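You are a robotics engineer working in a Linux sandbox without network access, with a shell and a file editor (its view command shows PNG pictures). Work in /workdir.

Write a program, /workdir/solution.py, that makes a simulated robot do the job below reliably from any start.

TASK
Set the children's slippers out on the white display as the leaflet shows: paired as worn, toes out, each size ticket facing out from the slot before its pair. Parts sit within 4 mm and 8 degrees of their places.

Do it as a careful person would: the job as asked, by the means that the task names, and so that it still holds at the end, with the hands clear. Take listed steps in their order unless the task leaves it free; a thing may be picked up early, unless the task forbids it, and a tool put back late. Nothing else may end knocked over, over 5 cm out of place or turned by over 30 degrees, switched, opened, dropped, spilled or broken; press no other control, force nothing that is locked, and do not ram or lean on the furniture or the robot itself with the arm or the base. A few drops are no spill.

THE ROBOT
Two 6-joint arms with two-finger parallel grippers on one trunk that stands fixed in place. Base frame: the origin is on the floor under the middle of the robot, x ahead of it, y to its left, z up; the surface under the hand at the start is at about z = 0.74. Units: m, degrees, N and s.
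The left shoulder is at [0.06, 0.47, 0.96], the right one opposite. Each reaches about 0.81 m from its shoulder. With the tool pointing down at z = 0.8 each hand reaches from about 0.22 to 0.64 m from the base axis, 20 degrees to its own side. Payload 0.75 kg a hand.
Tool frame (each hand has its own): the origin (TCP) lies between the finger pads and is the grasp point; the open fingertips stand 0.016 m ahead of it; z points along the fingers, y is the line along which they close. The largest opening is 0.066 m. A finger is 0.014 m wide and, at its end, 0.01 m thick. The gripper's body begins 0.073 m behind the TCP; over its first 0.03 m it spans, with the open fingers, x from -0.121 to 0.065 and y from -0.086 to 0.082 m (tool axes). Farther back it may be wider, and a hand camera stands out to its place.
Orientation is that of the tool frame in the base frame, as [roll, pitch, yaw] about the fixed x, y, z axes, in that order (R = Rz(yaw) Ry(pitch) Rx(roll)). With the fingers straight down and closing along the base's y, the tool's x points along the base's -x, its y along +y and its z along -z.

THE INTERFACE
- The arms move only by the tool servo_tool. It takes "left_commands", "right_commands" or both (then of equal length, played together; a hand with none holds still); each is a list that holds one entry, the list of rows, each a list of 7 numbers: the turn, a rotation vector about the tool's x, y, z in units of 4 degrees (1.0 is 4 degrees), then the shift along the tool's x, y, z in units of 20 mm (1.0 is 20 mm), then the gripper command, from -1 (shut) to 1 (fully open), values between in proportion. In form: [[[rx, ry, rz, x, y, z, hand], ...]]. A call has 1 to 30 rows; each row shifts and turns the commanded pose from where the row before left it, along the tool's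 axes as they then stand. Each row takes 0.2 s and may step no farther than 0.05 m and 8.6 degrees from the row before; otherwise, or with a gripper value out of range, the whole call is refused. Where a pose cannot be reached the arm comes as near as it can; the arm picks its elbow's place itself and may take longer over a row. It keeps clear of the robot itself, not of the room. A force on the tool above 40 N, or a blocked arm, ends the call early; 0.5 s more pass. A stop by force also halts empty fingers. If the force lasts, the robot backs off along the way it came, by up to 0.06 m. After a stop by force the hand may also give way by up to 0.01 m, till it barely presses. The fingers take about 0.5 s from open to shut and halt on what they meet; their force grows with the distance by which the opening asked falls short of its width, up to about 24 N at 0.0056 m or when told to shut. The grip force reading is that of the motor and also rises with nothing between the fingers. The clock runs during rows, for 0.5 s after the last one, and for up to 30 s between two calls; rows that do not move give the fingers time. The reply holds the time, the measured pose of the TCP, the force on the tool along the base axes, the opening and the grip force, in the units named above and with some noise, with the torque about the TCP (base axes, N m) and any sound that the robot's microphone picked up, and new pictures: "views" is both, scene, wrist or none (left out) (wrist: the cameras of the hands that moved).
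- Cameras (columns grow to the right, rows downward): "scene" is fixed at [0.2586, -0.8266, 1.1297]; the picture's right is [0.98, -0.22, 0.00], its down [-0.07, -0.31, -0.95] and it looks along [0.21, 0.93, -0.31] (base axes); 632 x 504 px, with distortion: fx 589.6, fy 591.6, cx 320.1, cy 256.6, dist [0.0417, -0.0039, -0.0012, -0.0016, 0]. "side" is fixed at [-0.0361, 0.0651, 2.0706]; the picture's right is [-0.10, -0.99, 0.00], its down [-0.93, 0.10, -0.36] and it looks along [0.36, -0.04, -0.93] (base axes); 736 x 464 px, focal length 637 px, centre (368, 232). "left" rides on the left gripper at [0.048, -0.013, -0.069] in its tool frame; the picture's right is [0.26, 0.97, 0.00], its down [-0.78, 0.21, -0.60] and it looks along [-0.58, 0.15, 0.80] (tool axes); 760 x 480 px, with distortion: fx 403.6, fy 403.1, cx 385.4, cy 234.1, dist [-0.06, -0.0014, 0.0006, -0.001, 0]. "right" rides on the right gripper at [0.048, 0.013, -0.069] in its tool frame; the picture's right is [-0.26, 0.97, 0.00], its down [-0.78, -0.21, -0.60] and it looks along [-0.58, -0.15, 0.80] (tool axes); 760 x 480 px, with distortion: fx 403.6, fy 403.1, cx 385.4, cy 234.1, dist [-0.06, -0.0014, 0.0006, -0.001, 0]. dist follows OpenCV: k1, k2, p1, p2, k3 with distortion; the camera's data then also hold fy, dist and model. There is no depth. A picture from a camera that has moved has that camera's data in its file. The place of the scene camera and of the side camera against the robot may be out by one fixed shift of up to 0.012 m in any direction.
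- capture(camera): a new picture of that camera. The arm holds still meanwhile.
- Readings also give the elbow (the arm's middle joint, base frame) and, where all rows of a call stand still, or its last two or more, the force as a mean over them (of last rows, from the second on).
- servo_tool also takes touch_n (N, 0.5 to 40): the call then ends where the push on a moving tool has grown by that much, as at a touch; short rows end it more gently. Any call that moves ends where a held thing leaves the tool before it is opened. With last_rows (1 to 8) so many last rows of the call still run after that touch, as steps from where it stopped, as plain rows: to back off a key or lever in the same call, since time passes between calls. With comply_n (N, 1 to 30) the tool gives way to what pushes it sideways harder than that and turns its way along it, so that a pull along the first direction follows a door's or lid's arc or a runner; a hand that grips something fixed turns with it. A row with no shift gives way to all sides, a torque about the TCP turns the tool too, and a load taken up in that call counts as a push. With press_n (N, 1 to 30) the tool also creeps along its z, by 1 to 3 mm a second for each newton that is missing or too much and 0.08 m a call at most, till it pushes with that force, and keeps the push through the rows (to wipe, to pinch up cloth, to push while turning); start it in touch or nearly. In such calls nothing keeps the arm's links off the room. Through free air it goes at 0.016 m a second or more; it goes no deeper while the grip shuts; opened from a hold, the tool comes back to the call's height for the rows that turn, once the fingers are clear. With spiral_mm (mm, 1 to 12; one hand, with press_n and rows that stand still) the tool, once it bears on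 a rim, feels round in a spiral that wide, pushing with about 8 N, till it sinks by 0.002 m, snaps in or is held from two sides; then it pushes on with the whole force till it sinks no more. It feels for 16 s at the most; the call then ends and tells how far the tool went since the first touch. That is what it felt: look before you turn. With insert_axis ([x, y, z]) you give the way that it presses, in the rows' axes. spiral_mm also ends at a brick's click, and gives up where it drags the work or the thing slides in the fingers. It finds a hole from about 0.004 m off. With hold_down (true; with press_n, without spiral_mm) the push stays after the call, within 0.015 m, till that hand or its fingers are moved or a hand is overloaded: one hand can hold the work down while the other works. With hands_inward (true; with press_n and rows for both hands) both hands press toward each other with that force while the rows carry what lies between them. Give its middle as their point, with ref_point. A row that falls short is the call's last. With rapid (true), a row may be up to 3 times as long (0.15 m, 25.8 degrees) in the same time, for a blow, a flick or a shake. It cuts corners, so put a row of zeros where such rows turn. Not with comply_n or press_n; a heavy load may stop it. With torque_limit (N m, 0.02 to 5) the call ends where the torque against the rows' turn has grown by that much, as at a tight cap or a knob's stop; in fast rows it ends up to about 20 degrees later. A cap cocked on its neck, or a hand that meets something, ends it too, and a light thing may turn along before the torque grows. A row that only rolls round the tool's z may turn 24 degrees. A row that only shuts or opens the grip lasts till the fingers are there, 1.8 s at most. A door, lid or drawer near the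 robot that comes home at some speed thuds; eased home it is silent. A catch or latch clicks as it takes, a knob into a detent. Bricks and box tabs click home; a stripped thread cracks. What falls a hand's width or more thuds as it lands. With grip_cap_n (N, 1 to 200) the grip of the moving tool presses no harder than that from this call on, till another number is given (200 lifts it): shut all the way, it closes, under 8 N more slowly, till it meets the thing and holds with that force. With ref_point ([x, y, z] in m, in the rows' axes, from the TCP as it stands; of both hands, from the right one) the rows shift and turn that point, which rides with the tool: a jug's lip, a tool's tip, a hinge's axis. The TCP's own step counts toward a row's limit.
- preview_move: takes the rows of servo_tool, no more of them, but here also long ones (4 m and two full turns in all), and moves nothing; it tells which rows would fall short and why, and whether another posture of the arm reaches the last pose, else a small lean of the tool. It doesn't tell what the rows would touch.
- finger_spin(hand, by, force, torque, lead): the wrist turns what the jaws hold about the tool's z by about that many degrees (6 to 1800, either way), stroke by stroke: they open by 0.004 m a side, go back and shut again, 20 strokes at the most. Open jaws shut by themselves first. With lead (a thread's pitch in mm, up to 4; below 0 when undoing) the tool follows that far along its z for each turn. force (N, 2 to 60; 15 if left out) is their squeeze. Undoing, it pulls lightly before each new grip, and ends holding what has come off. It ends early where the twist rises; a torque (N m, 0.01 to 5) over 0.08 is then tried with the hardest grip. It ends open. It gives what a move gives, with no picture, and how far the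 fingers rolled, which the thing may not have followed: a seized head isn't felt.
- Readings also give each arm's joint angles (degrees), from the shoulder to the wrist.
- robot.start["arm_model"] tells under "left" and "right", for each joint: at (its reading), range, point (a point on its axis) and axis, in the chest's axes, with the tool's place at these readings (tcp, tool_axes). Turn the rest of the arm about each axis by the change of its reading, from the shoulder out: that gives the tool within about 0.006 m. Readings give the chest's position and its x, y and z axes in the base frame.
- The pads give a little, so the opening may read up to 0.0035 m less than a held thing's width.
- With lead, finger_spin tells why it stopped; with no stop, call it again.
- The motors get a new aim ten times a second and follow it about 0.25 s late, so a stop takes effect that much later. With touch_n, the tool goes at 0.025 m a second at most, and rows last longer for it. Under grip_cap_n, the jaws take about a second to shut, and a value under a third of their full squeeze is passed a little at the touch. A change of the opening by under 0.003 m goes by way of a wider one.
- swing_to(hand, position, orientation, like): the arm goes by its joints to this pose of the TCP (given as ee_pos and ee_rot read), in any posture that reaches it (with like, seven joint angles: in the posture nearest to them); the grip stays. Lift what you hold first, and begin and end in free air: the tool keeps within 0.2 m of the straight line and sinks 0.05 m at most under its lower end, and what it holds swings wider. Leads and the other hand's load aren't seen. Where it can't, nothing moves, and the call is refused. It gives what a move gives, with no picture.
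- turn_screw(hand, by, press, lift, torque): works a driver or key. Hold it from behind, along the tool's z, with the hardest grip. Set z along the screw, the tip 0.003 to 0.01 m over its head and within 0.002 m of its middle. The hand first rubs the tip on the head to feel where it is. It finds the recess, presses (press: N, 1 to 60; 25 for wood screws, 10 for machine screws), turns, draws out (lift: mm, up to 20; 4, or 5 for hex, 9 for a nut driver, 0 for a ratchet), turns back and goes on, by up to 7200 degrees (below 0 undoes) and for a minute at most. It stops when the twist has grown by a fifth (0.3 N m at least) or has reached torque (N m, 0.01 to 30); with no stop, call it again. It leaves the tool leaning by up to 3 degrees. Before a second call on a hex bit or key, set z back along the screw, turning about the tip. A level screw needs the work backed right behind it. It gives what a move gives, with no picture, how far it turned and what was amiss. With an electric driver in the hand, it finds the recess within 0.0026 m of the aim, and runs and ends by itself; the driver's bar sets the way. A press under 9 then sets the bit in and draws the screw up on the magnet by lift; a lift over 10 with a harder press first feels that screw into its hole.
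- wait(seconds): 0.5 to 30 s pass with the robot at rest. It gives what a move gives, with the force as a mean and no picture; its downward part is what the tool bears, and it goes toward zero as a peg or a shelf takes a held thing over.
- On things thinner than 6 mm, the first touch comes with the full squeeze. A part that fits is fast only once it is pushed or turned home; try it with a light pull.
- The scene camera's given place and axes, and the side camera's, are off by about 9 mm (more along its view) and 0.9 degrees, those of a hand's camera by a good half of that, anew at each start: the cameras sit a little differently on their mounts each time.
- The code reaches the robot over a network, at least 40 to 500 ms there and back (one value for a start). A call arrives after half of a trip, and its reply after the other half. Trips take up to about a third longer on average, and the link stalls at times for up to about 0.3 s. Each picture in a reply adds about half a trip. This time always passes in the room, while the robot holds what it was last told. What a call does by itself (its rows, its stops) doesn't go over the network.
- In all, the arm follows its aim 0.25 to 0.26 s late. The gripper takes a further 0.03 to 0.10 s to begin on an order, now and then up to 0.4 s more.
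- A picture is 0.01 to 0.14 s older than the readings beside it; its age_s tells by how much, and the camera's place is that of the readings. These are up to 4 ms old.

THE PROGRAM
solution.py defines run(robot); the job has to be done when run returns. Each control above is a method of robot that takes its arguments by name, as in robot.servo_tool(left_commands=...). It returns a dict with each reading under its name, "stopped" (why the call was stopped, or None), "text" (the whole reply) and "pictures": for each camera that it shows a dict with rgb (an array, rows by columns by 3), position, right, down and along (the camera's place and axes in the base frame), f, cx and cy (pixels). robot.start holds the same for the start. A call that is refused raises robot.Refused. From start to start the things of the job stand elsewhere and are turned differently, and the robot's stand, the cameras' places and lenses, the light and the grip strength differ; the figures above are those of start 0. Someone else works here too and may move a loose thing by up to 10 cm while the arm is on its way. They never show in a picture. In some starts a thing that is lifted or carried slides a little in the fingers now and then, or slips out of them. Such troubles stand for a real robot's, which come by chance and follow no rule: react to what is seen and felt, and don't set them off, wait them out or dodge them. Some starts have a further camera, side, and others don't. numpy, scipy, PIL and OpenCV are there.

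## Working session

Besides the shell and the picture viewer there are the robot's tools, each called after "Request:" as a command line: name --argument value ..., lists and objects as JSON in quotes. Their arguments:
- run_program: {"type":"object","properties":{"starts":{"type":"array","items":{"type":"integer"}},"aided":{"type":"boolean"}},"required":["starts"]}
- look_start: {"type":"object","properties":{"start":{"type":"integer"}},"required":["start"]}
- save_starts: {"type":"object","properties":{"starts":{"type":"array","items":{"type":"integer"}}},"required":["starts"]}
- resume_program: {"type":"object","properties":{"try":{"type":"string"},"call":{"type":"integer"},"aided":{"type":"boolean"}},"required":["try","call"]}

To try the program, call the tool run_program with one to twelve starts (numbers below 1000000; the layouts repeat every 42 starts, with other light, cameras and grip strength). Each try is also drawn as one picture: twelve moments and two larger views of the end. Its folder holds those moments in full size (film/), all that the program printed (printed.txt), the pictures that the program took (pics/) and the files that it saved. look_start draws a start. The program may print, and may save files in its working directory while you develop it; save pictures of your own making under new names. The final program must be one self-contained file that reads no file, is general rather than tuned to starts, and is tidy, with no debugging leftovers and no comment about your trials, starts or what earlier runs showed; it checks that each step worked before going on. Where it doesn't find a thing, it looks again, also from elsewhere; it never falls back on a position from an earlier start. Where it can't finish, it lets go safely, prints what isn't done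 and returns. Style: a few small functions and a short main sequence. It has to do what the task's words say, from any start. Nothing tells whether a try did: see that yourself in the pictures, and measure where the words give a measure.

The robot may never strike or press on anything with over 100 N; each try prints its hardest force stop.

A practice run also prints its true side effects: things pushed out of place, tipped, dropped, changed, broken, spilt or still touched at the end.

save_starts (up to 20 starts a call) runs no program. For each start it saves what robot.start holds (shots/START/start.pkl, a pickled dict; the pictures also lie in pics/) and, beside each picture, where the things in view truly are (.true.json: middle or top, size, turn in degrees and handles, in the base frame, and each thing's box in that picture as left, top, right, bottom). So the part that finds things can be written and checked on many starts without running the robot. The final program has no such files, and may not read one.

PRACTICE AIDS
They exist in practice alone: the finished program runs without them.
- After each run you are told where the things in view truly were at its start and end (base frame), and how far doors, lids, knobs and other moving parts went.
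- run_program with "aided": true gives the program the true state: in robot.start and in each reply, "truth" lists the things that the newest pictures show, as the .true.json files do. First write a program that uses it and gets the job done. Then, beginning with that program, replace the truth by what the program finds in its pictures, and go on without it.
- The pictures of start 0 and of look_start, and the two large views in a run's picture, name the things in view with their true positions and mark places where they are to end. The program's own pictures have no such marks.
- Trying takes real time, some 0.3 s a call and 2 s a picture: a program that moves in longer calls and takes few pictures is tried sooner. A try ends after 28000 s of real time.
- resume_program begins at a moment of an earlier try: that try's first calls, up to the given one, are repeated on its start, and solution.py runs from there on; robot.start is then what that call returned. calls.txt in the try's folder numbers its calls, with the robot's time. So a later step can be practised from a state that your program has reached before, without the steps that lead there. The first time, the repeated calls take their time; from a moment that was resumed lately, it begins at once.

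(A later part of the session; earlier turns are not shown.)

View /workdir/v/t22a.png

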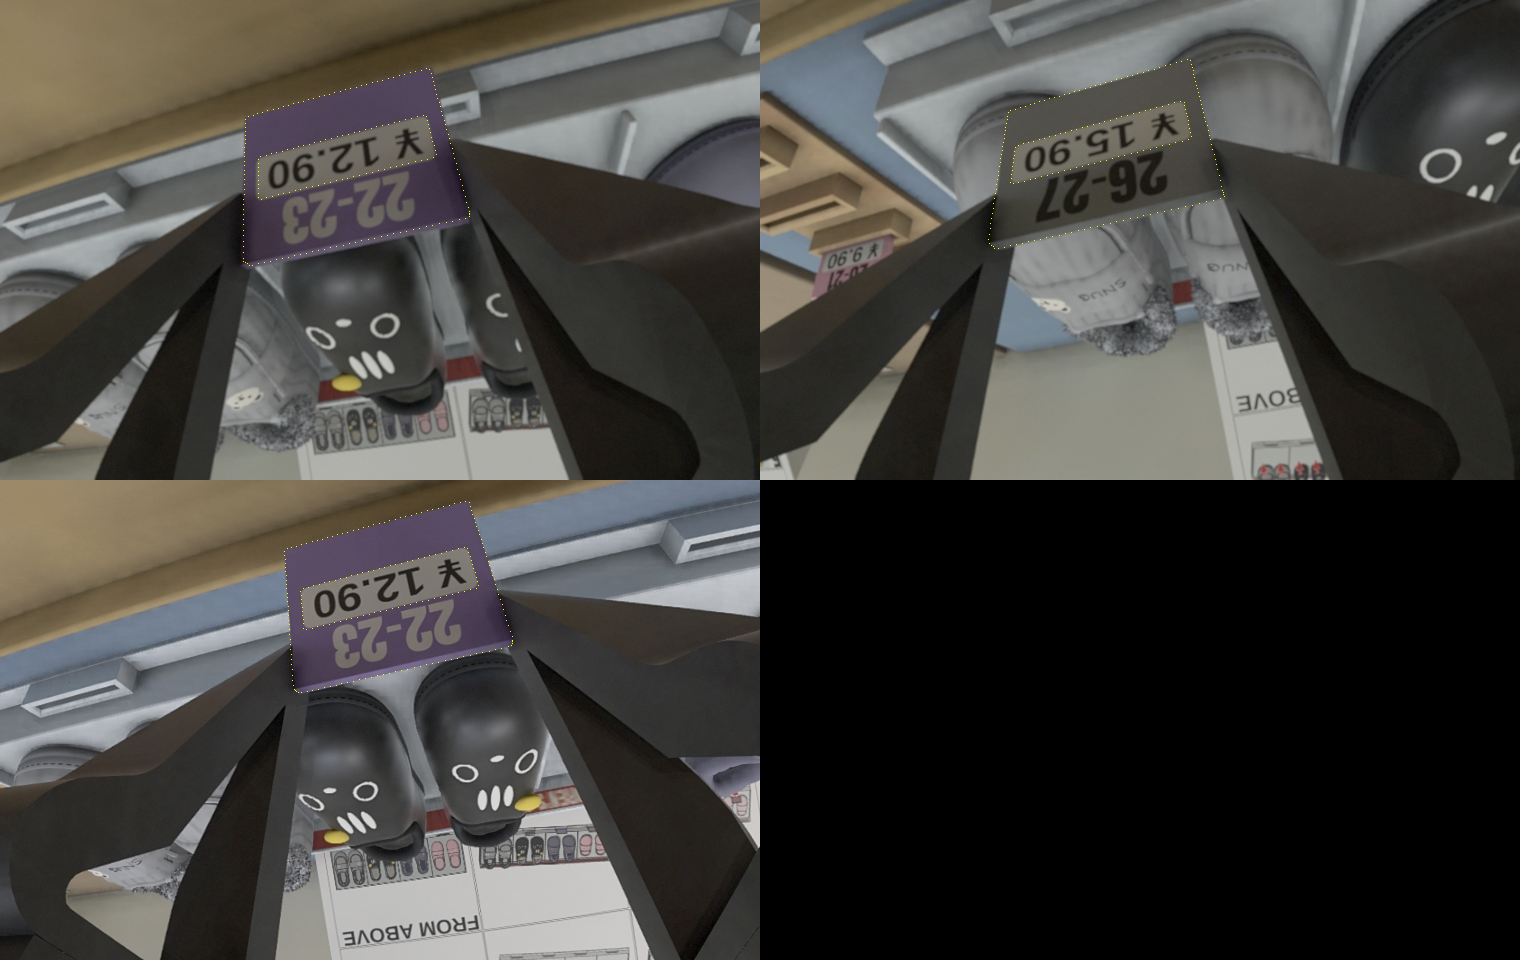

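```bash
cd /workdir; wc -l src/*.py; cat mk.sh
```

```text
   78 src/a_geometry.py
  157 src/b_arm.py
  202 src/c_vision.py
  126 src/d_things.py
  104 src/e_ways.py
   69 src/f_survey.py
  227 src/g_scene.py
   83 src/h_plan.py
   98 src/i_moves.py
   95 src/k_main.py
 1239 total
#!/bin/bash
cd /workdir; cat src/[a-y]_*.py dev2.py "$@" > solution.py; python3 -c "import ast;ast.parse(open('solution.py').read())"; python3 -m pyflakes solution.py 2>/dev/null | head
```

```bash
cd /workdir; cat src/a_geometry.py src/b_arm.py
```

```text
"""Sets the children's slippers and their size tickets out on the display.

Lengths are in metres and angles in radians, save in the tables marked mm.
"""
import itertools
from collections import Counter, namedtuple

import cv2
import numpy as np
from numpy.linalg import inv, norm
from scipy.interpolate import PchipInterpolator
from scipy.sparse.csgraph import dijkstra
from scipy.spatial.transform import Rotation

MM, DEG = 1e-3, np.pi / 180
UP = np.array([0.0, 0.0, 1.0])
TABLE_Z = 0.74


class Trouble(Exception):
    """A step did not work out."""


# ---------------------------------------------------------------- geometry

def pose(place=(0, 0, 0), axes=np.eye(3)):
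    matrix = np.eye(4)
    matrix[:3, :3], matrix[:3, 3] = axes, place
    return matrix


def turn(axis, angle):
    """Rotation about the x (0), y (1) or z (2) axis."""
    i, j = (axis + 1) % 3, (axis + 2) % 3
    matrix = np.eye(3)
    matrix[i, i] = matrix[j, j] = np.cos(angle)
    matrix[j, i], matrix[i, j] = np.sin(angle), -np.sin(angle)
    return matrix


def apply(frame, points):
    return np.asarray(points) @ frame[:3, :3].T + frame[:3, 3]


def unit(vectors):
    return vectors / (norm(vectors, axis=-1, keepdims=True) + 1e-12)


def heading(frame):
    return np.arctan2(frame[1, 0], frame[0, 0])


def offset(start, end):
    """Shift and rotation vector, in base axes, that lead from one pose to another."""
    rotation = Rotation.from_matrix(end[:3, :3] @ start[:3, :3].T)
    return np.r_[end[:3, 3] - start[:3, 3], rotation.as_rotvec()]


def moved(frame, step):
    """The pose after a shift in base axes, and a rotation vector if one follows."""
    rotation = Rotation.from_rotvec(step[3:]).as_matrix() if len(step) > 3 else np.eye(3)
    return pose(frame[:3, 3] + step[:3], rotation @ frame[:3, :3])


def between(start, end, step=0.02, angle=6 * DEG):
    """Poses along the straight way, the start left out."""
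    way = offset(start, end)
    count = int(max(norm(way[:3]) / step, norm(way[3:]) / angle)) + 1
    return [moved(start, way * (i + 1) / count) for i in range(count)]


def grid(*axes):
    return np.stack(np.meshgrid(*axes, indexing="ij"), -1).reshape(-1, len(axes))


def rim(low, high, z):
    """The line round a level rectangle, counterclockwise."""
    return [(*low, z), (high[0], low[1], z), (*high, z), (low[0], high[1], z), (*low, z)]


# ---------------------------------------------------------------- the arms

SIDES = {"left": 1, "right": -1}
UPPER_ARM, FOREARM, HAND = np.array([0.06, 0.0, 0.3]), 0.3, 0.2
JOINT_LOW = np.array([-120, -60, 24, -115, 12, -170]) * DEG
JOINT_HIGH = np.array([120, 68.5, 150, 115, 122, 170]) * DEG
JOINT_STEP = np.array([3.5, 3.5, 4.5, 6, 6, 7]) * DEG
FULL_OPENING, FINGERTIP = 0.066, 0.018
POINTING_DOWN = np.diag([-1.0, 1.0, -1.0])
# How far the soft joints lie off their command, by weight and by friction, at half a metre's reach.
SAG = np.array([0, 1.0, 0.4, 0, 0, 0]) * DEG
FRICTION = np.array([0.05, 0.7, 0.38, 0.2, 0.25, 0.2]) * DEG
FINE_JOINTS = np.eye(6)[[0, 3, 4]]


def finger_points(opening):
    """Points on each of the two fingers, in the tool frame."""
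    back, across, out = grid(np.r_[0:36:4, 40:80:8] * MM, np.linspace(-1, 1, 5), [0, 1]).T
    x = 0.002 + 0.07 * back + across * (0.0045 + 0.26 * back)
    y = opening / 2 + 0.001 + out * (0.0035 + 0.38 * back * (1 - 0.55 * np.abs(across)))
    return [np.c_[x, side * y, FINGERTIP - back] for side in (1, -1)]


BODY = np.vstack([grid(np.linspace(-28, 28, 5), np.linspace(-82, 82, 13), [-74, -108]),
                  grid(np.linspace(32, 68, 4), np.linspace(-30, 30, 6), [-62, -88]),
                  grid(np.linspace(-121, -60, 5), np.linspace(-35, 35, 6), [-90, -140])]) * MM


def gripper_points(opening):
    return np.vstack(finger_points(opening) + [BODY])


def camera_frame(picture):
    left, _, right = np.linalg.svd(np.c_[picture["right"], picture["down"], picture["along"]])
    return pose(picture["position"], left @ right)


class Arm:
    """One arm. Poses are true ones: the calibrated error of its readings is taken out."""

    def __init__(self, robot, side):
        self.robot, self.side, self.reply, self.other = robot, side, robot.start, None
        self.home = pose([0.28, 0.54 * SIDES[side], 1.03], POINTING_DOWN)
        self.load = self.held = None  # the thing in the fingers, and its pose in the tool frame
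        self.shoulder = np.array([0.06, 0.47 * SIDES[side], 0.96])
        self.errors = np.zeros(12)  # of the six joint readings, then of the camera's mount
        self.white = np.zeros(3, np.float32)  # the log colour of the deck in its camera
        self.lens_mount = inv(self.reading()) @ camera_frame(robot.start["pictures"][side])
        self.aim = self.forward(self.inverse(self.reading()) - 0.6 * SAG)  # the pose commanded
        self.goal, self.opening = self.reading(), FULL_OPENING  # the true pose that this is meant to give
        self.sense, self.lead = np.zeros(6), np.zeros(6)  # the way each joint last turned, and its learnt lag

    def forward(self, q):
        waist = turn(2, q[0])
        forearm = waist @ turn(1, q[1] + q[2])
        axes = forearm @ turn(2, q[3]) @ turn(1, q[4]) @ turn(2, q[5])
        wrist = self.shoulder + waist @ turn(1, q[1]) @ UPPER_ARM + FOREARM * forearm[:, 2]
        return pose(wrist + HAND * axes[:, 2], axes)

    def inverse(self, tool):
        """Joint angles for a pose; where it is out of reach, the elbow comes out straight."""
        wrist = tool[:3, 3] - HAND * tool[:3, 2] - self.shoulder
        upper, kink = norm(UPPER_ARM), np.arctan2(UPPER_ARM[0], UPPER_ARM[2])
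        bend = np.arccos(np.clip((wrist @ wrist - upper ** 2 - FOREARM ** 2) / (2 * upper * FOREARM), -1, 1))
        waist = np.arctan2(wrist[1], wrist[0])
        lift = (np.arctan2(norm(wrist[:2]), wrist[2])
                - np.arctan2(FOREARM * np.sin(bend), upper + FOREARM * np.cos(bend)))
        rest = (turn(2, waist) @ turn(1, lift + bend)).T @ tool[:3, :3]
        return np.array([waist, lift - kink, bend + kink, np.arctan2(rest[1, 2], rest[0, 2]),
                         np.arccos(np.clip(rest[2, 2], -1, 1)), np.arctan2(rest[2, 1], -rest[2, 0])])

    def reaches(self, tool):
        q = self.inverse(tool) - self.errors[:6]
        return bool(np.all(q > JOINT_LOW) and np.all(q < JOINT_HIGH))

    def sweep(self, start, end):
        """Poses along the way that turns all joints evenly, the start left out."""
        first, last = self.inverse(start), self.inverse(end)
        count = int(np.abs((last - first) / JOINT_STEP).max()) + 1
        return [self.forward(q) for q in np.linspace(first, last, count + 1)[1:]]

    def read(self, name):
        return self.reply[f"{self.side}_{name}"]

    def reading(self):
        return pose(self.read("ee_pos"), Rotation.from_euler("xyz", self.read("ee_rot"), degrees=True).as_matrix())

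    def joints(self):
        signs = np.where([1, 0, 0, 1, 0, 1], -SIDES[self.side], 1)
        return np.delete(self.read("joint angles"), 2) * DEG * signs

    def correction(self, q, errors):
        return self.forward(q + errors[:6]) @ inv(self.forward(q))

    @property
    def tool(self):
        return self.correction(self.joints(), self.errors) @ self.reading()

    def camera(self, q, given, errors):
        """The true pose of the hand camera, from the one that came with its picture."""
        return self.correction(q, errors) @ given @ moved(np.eye(4), errors[6:])

    def aim_for(self, tool):
        """The pose to command next, so that the tool comes to this one."""
        q, load = self.inverse(tool), np.ones(6)
        load[1] = norm((tool[:3, 3] - self.shoulder)[:2]) / 0.5
        self.sense, self.goal = np.clip(self.sense + (q - self.inverse(self.goal)) / (0.3 * DEG), -1, 1), tool
        return self.forward(q - self.errors[:6] + self.lead + load * (FRICTION * self.sense - SAG))

    def follow(self, tools, rest=0, **options):
        """Moves through these poses. Tells whether it got through without a stop."""
        rows, grip = [], self.opening / FULL_OPENING * 2 - 1
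        for tool in tools:
            for aim in between(self.aim, self.aim_for(tool), 0.045, 8.3 * DEG):
                step = offset(np.eye(4), inv(self.aim) @ aim)
                rows.append([*(step[3:] / (4 * DEG)).tolist(), *(step[:3] / 0.02).tolist(), grip])
                self.aim = aim
        rows += [[0.0] * 6 + [grip]] * rest
        for first in range(0, len(rows), 30):
            self.reply = self.robot.servo_tool(**{f"{self.side}_commands": [rows[first:first + 30]]}, **options)
            if self.reply["stopped"]:
                self.aim, self.goal, self.lead = self.reading(), self.tool, np.zeros(6)
                return False
        return True

    def go(self, tools, **options):
        if not self.follow(tools, **options):
            raise Trouble(f"the {self.side} arm was stopped: {self.reply['stopped']}")

    def slide(self, tool, step=0.012):
        self.go(between(self.goal, tool, step))

    def approach(self, tool, away, gaps):
        """Comes to a pose from one direction, and learns the joints' lag at these mm before it."""
        for gap in gaps:
            self.slide(moved(tool, gap * MM * away))
            self.lead += 0.7 * np.clip(self.inverse(self.goal) - self.inverse(self.tool), -2 * DEG, 2 * DEG)
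        self.slide(tool)

    def trim(self, ways, within, point=(0, 0, 0)):
        """Brings a point of the tool onto its goal along some directions, by the joints that stick least."""
        q, target = self.inverse(self.goal), apply(self.goal, point)
        slopes = np.array([ways @ (apply(self.forward(q + 1e-4 * joint), point) - target) / 1e-4 for joint in FINE_JOINTS])
        for _ in range(6):
            error = ways @ (target - apply(self.tool, point))
            if norm(error) < within:
                return True
            self.lead += 0.7 * np.clip(error, -0.003, 0.003) @ np.linalg.pinv(slopes) @ FINE_JOINTS
            self.go([self.goal])
        return False

    def grip(self, opening, **options):
        self.opening = float(np.clip(opening, 0, FULL_OPENING))
        self.follow([], rest=2, **options)
        return self.read("grip_width")
```

```bash
cd /workdir; cat src/c_vision.py src/d_things.py
```

```text
# ---------------------------------------------------------------- pictures

class View:
    """A hand camera's picture with the place it was taken from."""

    def __init__(self, picture, frame):
        self.rgb, self.frame = np.asarray(picture["rgb"], np.uint8), frame
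        self.lens = np.array([[picture["f"], 0, picture["cx"]],
                              [0, picture.get("fy", picture["f"]), picture["cy"]], [0, 0, 1.0]])
        self.dist = np.array(picture.get("dist", np.zeros(5)), float)
        self.shade = cv2.GaussianBlur(np.log(self.rgb.astype(np.float32) + 15), (0, 0), 0.8)
        self.free = np.zeros(self.rgb.shape[:2], np.uint8)
        self.free[3:-3, 3:-3] = 1

    @property
    def eye(self):
        return self.frame[:3, 3]

    def hide(self, points, margin=9):
        """Takes the outline round these points out of the picture."""
        pixels = self.project(points, limit=3.0)
        pixels = pixels[pixels[:, 0] > -9000].astype(np.int32)
        if len(pixels) > 2:
            hull = cv2.convexHull(pixels)
            cv2.fillConvexPoly(self.free, hull, 0)
            cv2.polylines(self.free, [hull], True, 0, 2 * margin)

    def project(self, points, limit=1.3):
        local = (points - self.eye) @ self.frame[:3, :3]
        x, y = np.moveaxis(local[..., :2] / np.maximum(local[..., 2:], 1e-6), -1, 0)
        k1, k2, p1, p2, _ = self.dist
        square = np.minimum(x * x + y * y, 1.7)
        scale = 1 + k1 * square + k2 * square ** 2
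        plane = np.stack([x * scale + 2 * p1 * x * y + p2 * (square + 2 * x * x),
                          y * scale + p1 * (square + 2 * y * y) + 2 * p2 * x * y], -1)
        pixels = plane * np.diag(self.lens)[:2] + self.lens[:2, 2]
        return np.where((np.hypot(x, y) < limit)[..., None], pixels, -9999).astype(np.float32)

    def sample(self, points):
        """Log colours at a table of points, and which of them are in sight."""
        pixels = self.project(points)
        return (cv2.remap(self.shade, pixels, None, cv2.INTER_LINEAR),
                cv2.remap(self.free, pixels, None, cv2.INTER_NEAREST) > 0)

    def slopes(self, pixels):
        return cv2.undistortPoints(np.reshape(pixels, (-1, 1, 2)).astype(float), self.lens, self.dist)[:, 0]

    def rays(self, pixels):
        slopes = self.slopes(pixels)
        return unit(np.c_[slopes, np.ones(len(slopes))] @ self.frame[:3, :3].T)

    def on_level(self, rays, z):
        return self.eye + rays * (z - self.eye[2]) / np.minimum(rays[:, 2:], -0.05)


def find_edges(view, points, normals, reach, darker=False):
    """How far along its normal an edge lies from each point, and how sure that is.

    With darker, only those edges count that turn darker along the normal.
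    """
    pixel = norm(points - view.eye, axis=1) / view.lens[0, 0]
    span = np.maximum(reach, 2.5 * pixel)[:, None]
    steps = np.linspace(-1, 1, 31) * span
    shade, seen = view.sample(points[:, None] + steps[..., None] * normals[:, None])
    change = np.gradient(shade, axis=1)
    slope = (np.maximum(-change[..., :2].sum(2), 0) if darker else norm(change, axis=2)) * pixel[:, None] / (span / 15)
    peaks = (slope[:, 1:-1] >= slope[:, :-2]) & (slope[:, 1:-1] > slope[:, 2:])
    rated = peaks * np.minimum(slope[:, 1:-1], 0.3) * np.exp(-np.linspace(-1.2, 1.2, 29) ** 2)
    rows, best = np.arange(len(points)), rated.argmax(1) + 1
    before, peak, after = (slope[rows, best + i] for i in (-1, 0, 1))
    fraction = np.clip((after - before) / (4 * peak - 2 * before - 2 * after + 1e-9), -0.5, 0.5)
    sure = np.clip(peak / 0.08 - 0.25, 0, 1) * peaks.any(1)
    return steps[rows, best] + fraction * span[:, 0] / 15, sure, seen.all(1), pixel


class Loft:
    """A smooth body, given as rings of points; its edges are its outline as seen."""
    bright = False

    def __init__(self, rings):
        self.points = rings
        around = np.roll(rings, -1, 1) - np.roll(rings, 1, 1)
        self.normals = unit(np.cross(around, np.gradient(rings, axis=0)))

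    def edges(self, eye):
        facing = np.sum(unit(eye - self.points) * self.normals, -1)
        both, found = np.dstack([self.points, self.normals, facing]), []
        for one, other in ((both[1:], both[:-1]), (both, np.roll(both, 1, 1))):
            crossing = one[..., 6] * other[..., 6] < 0
            one, other = one[crossing], other[crossing]
            found.append(one + (other - one) * one[:, 6:] / (one[:, 6:] - other[:, 6:]))
        found = np.vstack(found)
        return found[:, :3], unit(found[:, 3:6])


class Wire:
    """Straight edges, given as lines through corners in mm. A bright face lies to their left."""

    def __init__(self, lines, step, bright=True):
        self.bright, points, ways = bright, [], []
        for line in lines:
            for start, end in zip(np.array(line[:-1]) * MM, np.array(line[1:]) * MM):
                count = int(norm(end - start) / (step * MM)) + 2
                points.append(start + (np.arange(count)[:, None] + 0.5) / count * (end - start))
                ways.append(np.tile(unit(end - start), (count, 1)))
        self.points, self.ways = np.vstack(points), np.vstack(ways)

    def edges(self, eye):
        return self.points, unit(np.cross(self.ways, eye - self.points))


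class Card:
    """A box standing on its frame's origin, with a label on the face toward -x; sizes in mm."""
    bright = False

    def __init__(self, size, label):
        half, parts = np.array(size) / 2, []
        for along, one, other in ((0, 1, 2), (1, 2, 0), (2, 0, 1)):
            for a, b in grid((1, -1), (1, -1)):
                faces, way = np.eye(3)[[one, other]] * [[a], [b]], np.eye(3)[along] * half
                middle = faces.sum(0) * half + half * UP
                parts.append((Wire([[middle - way, middle + way]], 1.5), faces))
        parts.append((Wire([[(-half[0], y, z) for y, z, _ in rim(*label, 0)]], 1.5), [[-1, 0, 0], [0, 0, 0]]))
        self.points, self.ways = (np.vstack([getattr(wire, name) for wire, _ in parts]) for name in ("points", "ways"))
        self.faces = np.vstack([np.tile(faces, (len(wire.points), 1, 1)) for wire, faces in parts])

    def edges(self, eye):
        outline = (np.einsum("nki,ni->nk", self.faces, eye - self.points) > 0).sum(1) == 1
        return self.points[outline], unit(np.cross(self.ways, eye - self.points))[outline]


def edge_misses(shape, frame, views, reach, relief):
    """For each edge point in sight: place, normal, distance to the edge seen, sureness, pixel size."""
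    found = [np.zeros((0, 9))]
    for view in views:
        points, normals = shape.edges(apply(inv(frame), view.eye))
        points, normals = apply(frame, points), normals @ frame[:3, :3].T
        shown = view.sample(points[None])[1][0]
        if relief is not None:
            shown[shown] = relief.in_sight(points[shown], view.eye)
        if shown.any():
            miss, sure, seen, pixel = find_edges(view, points[shown], normals[shown], reach, shape.bright)
            found.append(np.c_[points[shown], normals[shown], miss, sure, pixel][seen])
    return np.vstack(found)


Fit = namedtuple("Fit", "frame support count")
STANDING = np.r_[0.02, 0.02, 0.0007, 0.2 * DEG, 0.2 * DEG, 20 * DEG]
LOOSE = np.r_[0.02, 0.02, 0.01, np.full(3, 15 * DEG)]


def fit(shape, start, views, reaches, relief=None, spread=STANDING):
    """Moves a shape onto its edges, sought within each of the reaches (mm) in turn.

    Spread tells how freely it shifts and turns; support is the share of its edges that are met.
    """
    frame = start
    for reach in reaches:
        found = edge_misses(shape, frame, views, reach * MM, relief)
        points, normals, (miss, sure, pixel) = found[:, :3], found[:, 3:6], found[:, 6:].T
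        slopes = np.c_[normals, np.cross(points - frame[:3, 3], normals)] * spread
        step, gone = np.zeros(6), offset(start, frame) / spread
        for _ in range(4):
            weighted = slopes.T * sure / ((0.3 * reach * MM + pixel) ** 2 + (miss - slopes @ step) ** 2) / 8
            step = np.linalg.solve(weighted @ slopes + np.eye(6), weighted @ miss - gone)
        frame = moved(frame, step * spread)
    met = sure * np.exp(-((miss - slopes @ step) / (0.7 * MM + pixel)) ** 2)
    return Fit(frame, met.sum() / (len(met) + 10), len(met))


MAP_CELL, MAP_X, MAP_Y = 0.004, np.arange(0.2, 0.9, 0.004), np.arange(-0.68, 0.68, 0.004)


def mosaic(views, z):
    """The table from above: what most of the steep views show at this height."""
    points = grid(MAP_X, MAP_Y, [z]).reshape(len(MAP_X), len(MAP_Y), 3)
    layers = []
    for view in views:
        shade, seen = view.sample(points)
        layers.append(np.where((seen & (unit(view.eye - points)[..., 2] > 0.6))[..., None], shade, np.inf))
    layers = np.sort(layers, axis=0)
    middle = np.take_along_axis(layers, np.isfinite(layers).sum(0, keepdims=True) // 2, 0)[0]
    return np.where(np.isfinite(middle), middle, np.median(middle[np.isfinite(middle[..., 0])], axis=0))


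def search(picture, patches, yaws):
    """The place on the table where a mosaic best shows a pattern.

    Each patch is two corners in mm, and weights for the mean log colour between them.
    """
    best, reach = (-np.inf, None), np.arange(-110, 111) * MAP_CELL / MM
    for yaw in yaws:
        spots = (grid(reach, reach) @ turn(2, yaw)[:2, :2]).reshape(len(reach), len(reach), 2)
        masks = [np.all((spots >= low) & (spots < high), axis=2) for low, high, _ in patches]
        kernel = sum(mask[..., None] * np.array(patch[2]) / mask.sum() for mask, patch in zip(masks, patches))
        score = sum(cv2.filter2D(picture[..., k], -1, kernel[..., k], borderType=cv2.BORDER_REPLICATE) for k in range(3))
        i, j = np.unravel_index(score.argmax(), score.shape)
        if score[i, j] > best[0]:
            best = score[i, j], pose([MAP_X[i], MAP_Y[j], TABLE_Z], turn(2, yaw))
    return best[1]


# ---------------------------------------------------------------- the things

# Shape of a right slipper in mm, toe along x: length, sole height, degrees that it is askew when
# set straight, roundness of the heel's back, squareness of the section at heel and vamp, then half
# widths and heights at the stations below.
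Kind = namedtuple("Kind", "length sole skew back square widths heights")
WIDTH_STATIONS = [-1, -0.7, -0.35, 0, 0.35, 0.7, 1]
HEIGHT_STATIONS = [-1, -0.75, -0.4, -0.24, -0.12, 0.15, 0.5, 0.8, 1]
KINDS = {
    "pink": Kind(139, 9.1, -3, 0.31, (2.7, 2.8), (26.5, 29.3, 26.3, 27.1, 29.9, 34, 31.1),
                 (17.9, 17.2, 21.6, 33, 43, 39.6, 34.7, 34.3, 29.1)),
    "purple": Kind(150, 6.3, -2.5, 0.08, (5.2, 2.7), (32.8, 32.5, 27.7, 29.1, 33, 38.4, 35.6),
                   (51.5, 50.2, 44.7, 47.1, 47, 43.1, 40.7, 40.4, 35.4)),
    "black": Kind(161, 8.2, -1.8, 0.11, (3.7, 2.4), (30.5, 33.6, 28.2, 30.4, 34.5, 39.7, 36.4),
                  (59.1, 55.6, 48.4, 49.8, 51.5, 46.8, 44.8, 44.5, 38.9)),
    "grey": Kind(172, 11.4, -0.8, 0.09, (4.8, 2.8), (36.9, 36, 30.2, 32.4, 36.1, 42, 38.2),
                 (61.9, 58.9, 56.6, 55.9, 56.2, 54.9, 46.7, 45.1, 41.7)),
}
FEET = {"right": 1, "left": -1}


def slipper_rings(kind, foot, stations=45, around=28):
    along = -np.cos(np.linspace(0.03, np.pi - 0.03, stations))[:, None]
    angle = (np.arange(around) + 0.5) * 2 * np.pi / around
    cos, sin = np.cos(angle), np.sin(angle)
    power = np.where(sin > 0, 2 / np.interp(along, [-0.3, 0], kind.square), 0.45)
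    width = (1 - along ** 2) ** 0.42 * PchipInterpolator(WIDTH_STATIONS, kind.widths)(along)
    ends = (1 - along ** 2) ** np.where(along < 0, kind.back, 0.3)
    dome = ends * (PchipInterpolator(HEIGHT_STATIONS, kind.heights)(along) - kind.sole)
    y = width * np.sign(cos) * np.abs(cos) ** power + FEET[foot] * 1.4 * np.maximum(along - 0.3, 0) ** 2
    z = kind.sole + np.where(sin > 0, dome, -kind.sole) * np.abs(sin) ** power
    return np.dstack([np.broadcast_to(along * kind.length / 2, y.shape), y, z]) * MM


SLIPPERS = {(kind, foot): Loft(slipper_rings(KINDS[kind], foot)) for kind in KINDS for foot in FEET}
DISC = np.array([-0.036, 0.0, 0.013])  # green in a right slipper, red in a left one
# Log colours against the white of the deck.
SLIPPER_COLOURS = {"pink": (-0.06, -0.31, -0.27), "purple": (-0.78, -0.81, -0.7),
                   "black": (-1.31, -1.35, -1.39), "grey": (-0.42, -0.44, -0.44)}
TICKET_COLOURS = {"pink": (-0.52, -0.85, -0.79), "purple": (-0.84, -1.02, -0.66),
                  "black": (-1.63, -1.71, -1.71), "grey": (-0.92, -0.96, -0.94)}


def block(low, high):
    """Points on the top of a box given in mm."""
    return grid(*(np.linspace(a, b, int((b - a) / 2) + 2) for a, b in zip(low[:2], high[:2])), [high[2]]) * MM


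def framed(middle, half, band, weights):
    """Patches that rate a rectangle against the band round it."""
    (a, b), weights = half, np.array(weights, float)
    patches = [((-a, -b), (a, b), 4), ((-a - band, -b), (-a, b), -1), ((a, -b), (a + band, b), -1),
               ((-a, -b - band), (a, -b), -1), ((-a, b), (a, b + band), -1)]
    return [(np.add(low, middle), np.add(high, middle), share * weights) for low, high, share in patches]


# The display's frame: on the table under the middle of its front face, x to the back.
DECK_Z, SLOT_X, SLOT_TOP, SLOT_FLOOR = 0.029, -0.0068, 0.018, 0.004
BAYS = {"pink": 237, "purple": 79, "black": -79, "grey": -237}
DIVIDERS = (-316, -158, 0, 158, 316)
LEAFLET = np.array([[x, y, min(280, 1.73 * (x - 200))] for x, y in grid(range(200, 400, 2), range(-280, 280, 2))]) * MM
DISPLAY_TOP = np.vstack([block((0, -317.5), (185, 317.5, 29)), block((185, -317.5), (190, 317.5, 57.5)), LEAFLET]
                        + [block((2, y - 1.5), (185, y + 1.5, 38)) for y in DIVIDERS]
                        + [block((-12.6, y - 30), (0, y + 30, 18)) for y in BAYS.values()])
DISPLAY_PATTERN = framed((92, 0), (92, 317), 24, (1, 0, 0)) + framed((204, 0), (8, 312), 16, (1, -1, 0))
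SLOT_LINES = {kind: [[(0, y + 30, 18.2), (-12.6, y + 30, 18.2), (-12.6, y - 30, 18.2), (0, y - 30, 18.2)],
                     rim((-9.1, y - 25.9), (-4.6, y + 25.9), 17.9)[::-1]] for kind, y in BAYS.items()}
DECK_LINES = [rim((1.9, y - 1.4), (182, y + 1.4), 37.9) for y in DIVIDERS] + [
    [(0, 317.5, 29), (0, -317.5, 29)],
    [(185.4, y, z) for y, z in ((-309.4, 40.4), (309.4, 40.4), (309.4, 56.3), (-309.4, 56.3), (-309.4, 40.4))]]
DISPLAY_EDGES = Wire(DECK_LINES + sum(SLOT_LINES.values(), []), 6)

# The tray's frame: on the table under its middle, y along it.
TRAY_FLOOR, TRAY_INSIDE = 0.004, np.array([0.0935, 0.396])
TRAY_TOP = np.vstack([block((x - 2, -400), (x + 2, 400, 26)) for x in (-95.5, 95.5)]
                     + [block((-97.5, y - 2), (97.5, y + 2, 26)) for y in (-398, 398)]
                     + [block((-97.5, -400), (97.5, 400, 4))])
TRAY_PATTERN = framed((0, 0), (97, 400), 16, (1, 0, -1))
TRAY_EDGES = Wire([rim((-97.5, -400), (97.5, 400), 26), rim((-93.5, -396), (93.5, 396), 26)[::-1]], 8)

# Other things stand beyond the tray's ends.
NEIGHBOURS = np.vstack([block((-150, 420), (100, 600, 35)), block((-150, -700), (500, -500, 62))])

# A ticket's frame: in the middle of its lower edge, the print toward -x. The holder's is turned alike.
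TICKET = Card((3, 50, 42), ((-21.3, 14.6), (21.3, 27.1)))
TICKET_GROUND = grid([-1.5], [-22, -20, -18, 18, 20, 22], [30, 33, 36, 39]) * MM
TICKET_PRICE = grid([-1.5], np.arange(-14, 14.1, 0.5), [19, 20.5, 22, 23.5]).reshape(-1, 4, 3) * MM
HOLDER_SLOTS = [pose([x * MM, 0, 0.006]) for x in (-54, -18, 18, 54)]
HOLDER_TOP = np.vstack([block((-72, -40), (72, 40, 6))] + [block((x - 6, -30), (x + 6, 30, 20)) for x in (-54, -18, 18, 54)])
HOLDER_PATTERN = framed((-10, 0), (72, 40), 16, (1, 0, -1))
HOLDER_EDGES = Wire([rim((-72, -40), (72, 40), 6)] + [rim((x - 6.3, -30), (x + 6.3, 30), 20) for x in (-54, -18, 18, 54)], 3)

TICKETS = [(kind, "ticket") for kind in KINDS]
SHAPES = {**SLIPPERS, **dict.fromkeys(TICKETS, TICKET)}
SKINS = {(kind, foot): slipper_rings(KINDS[kind], foot, 120, 100).reshape(-1, 3) for kind, foot in SLIPPERS}
SKINS.update(dict.fromkeys(TICKETS, grid((-1.5, 1.5), np.linspace(-25, 25, 26), np.linspace(0, 42, 22)) * MM))

# What may stand on the table before anything has been seen.
CLUTTER = np.array([[x, y, np.clip(TABLE_Z + 1.73 * (x - 0.685), 0.82, 1.03)]
                    for x, y in grid(np.arange(0.26, 1.0, 0.005), np.arange(-0.85, 0.85, 0.005))])


class Relief:
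    """A map of how high the things on the table stand."""
    CORNER, CELL, SHAPE = np.array([0.0, -0.9]), 0.0025, (440, 720)

    def __init__(self, clouds):
        heights = np.full(self.SHAPE, TABLE_Z, np.float32)
        for points in clouds:
            np.maximum.at(heights, self.cells(points), points[:, 2].astype(np.float32))
        self.tight = cv2.morphologyEx(heights, cv2.MORPH_CLOSE, np.ones((3, 3)))
        self.wide = cv2.dilate(heights, np.ones((7, 7)))

    def cells(self, points):
        return tuple(np.clip((points[:, :2] - self.CORNER) / self.CELL, 0, np.array(self.SHAPE) - 1).astype(int).T)

    def clearance(self, frame, points, wide=False):
        points = apply(frame, points)
        return (points[:, 2] - (self.wide if wide else self.tight)[self.cells(points)]).min()

    def in_sight(self, points, eye):
        along = points[:, None] + unit(eye - points)[:, None] * np.arange(0.005, 0.11, 0.005)[:, None]
        along = along.reshape(-1, 3)
        return (along[:, 2] > self.tight[self.cells(along)] - 0.001).reshape(len(points), 21).all(1)
```

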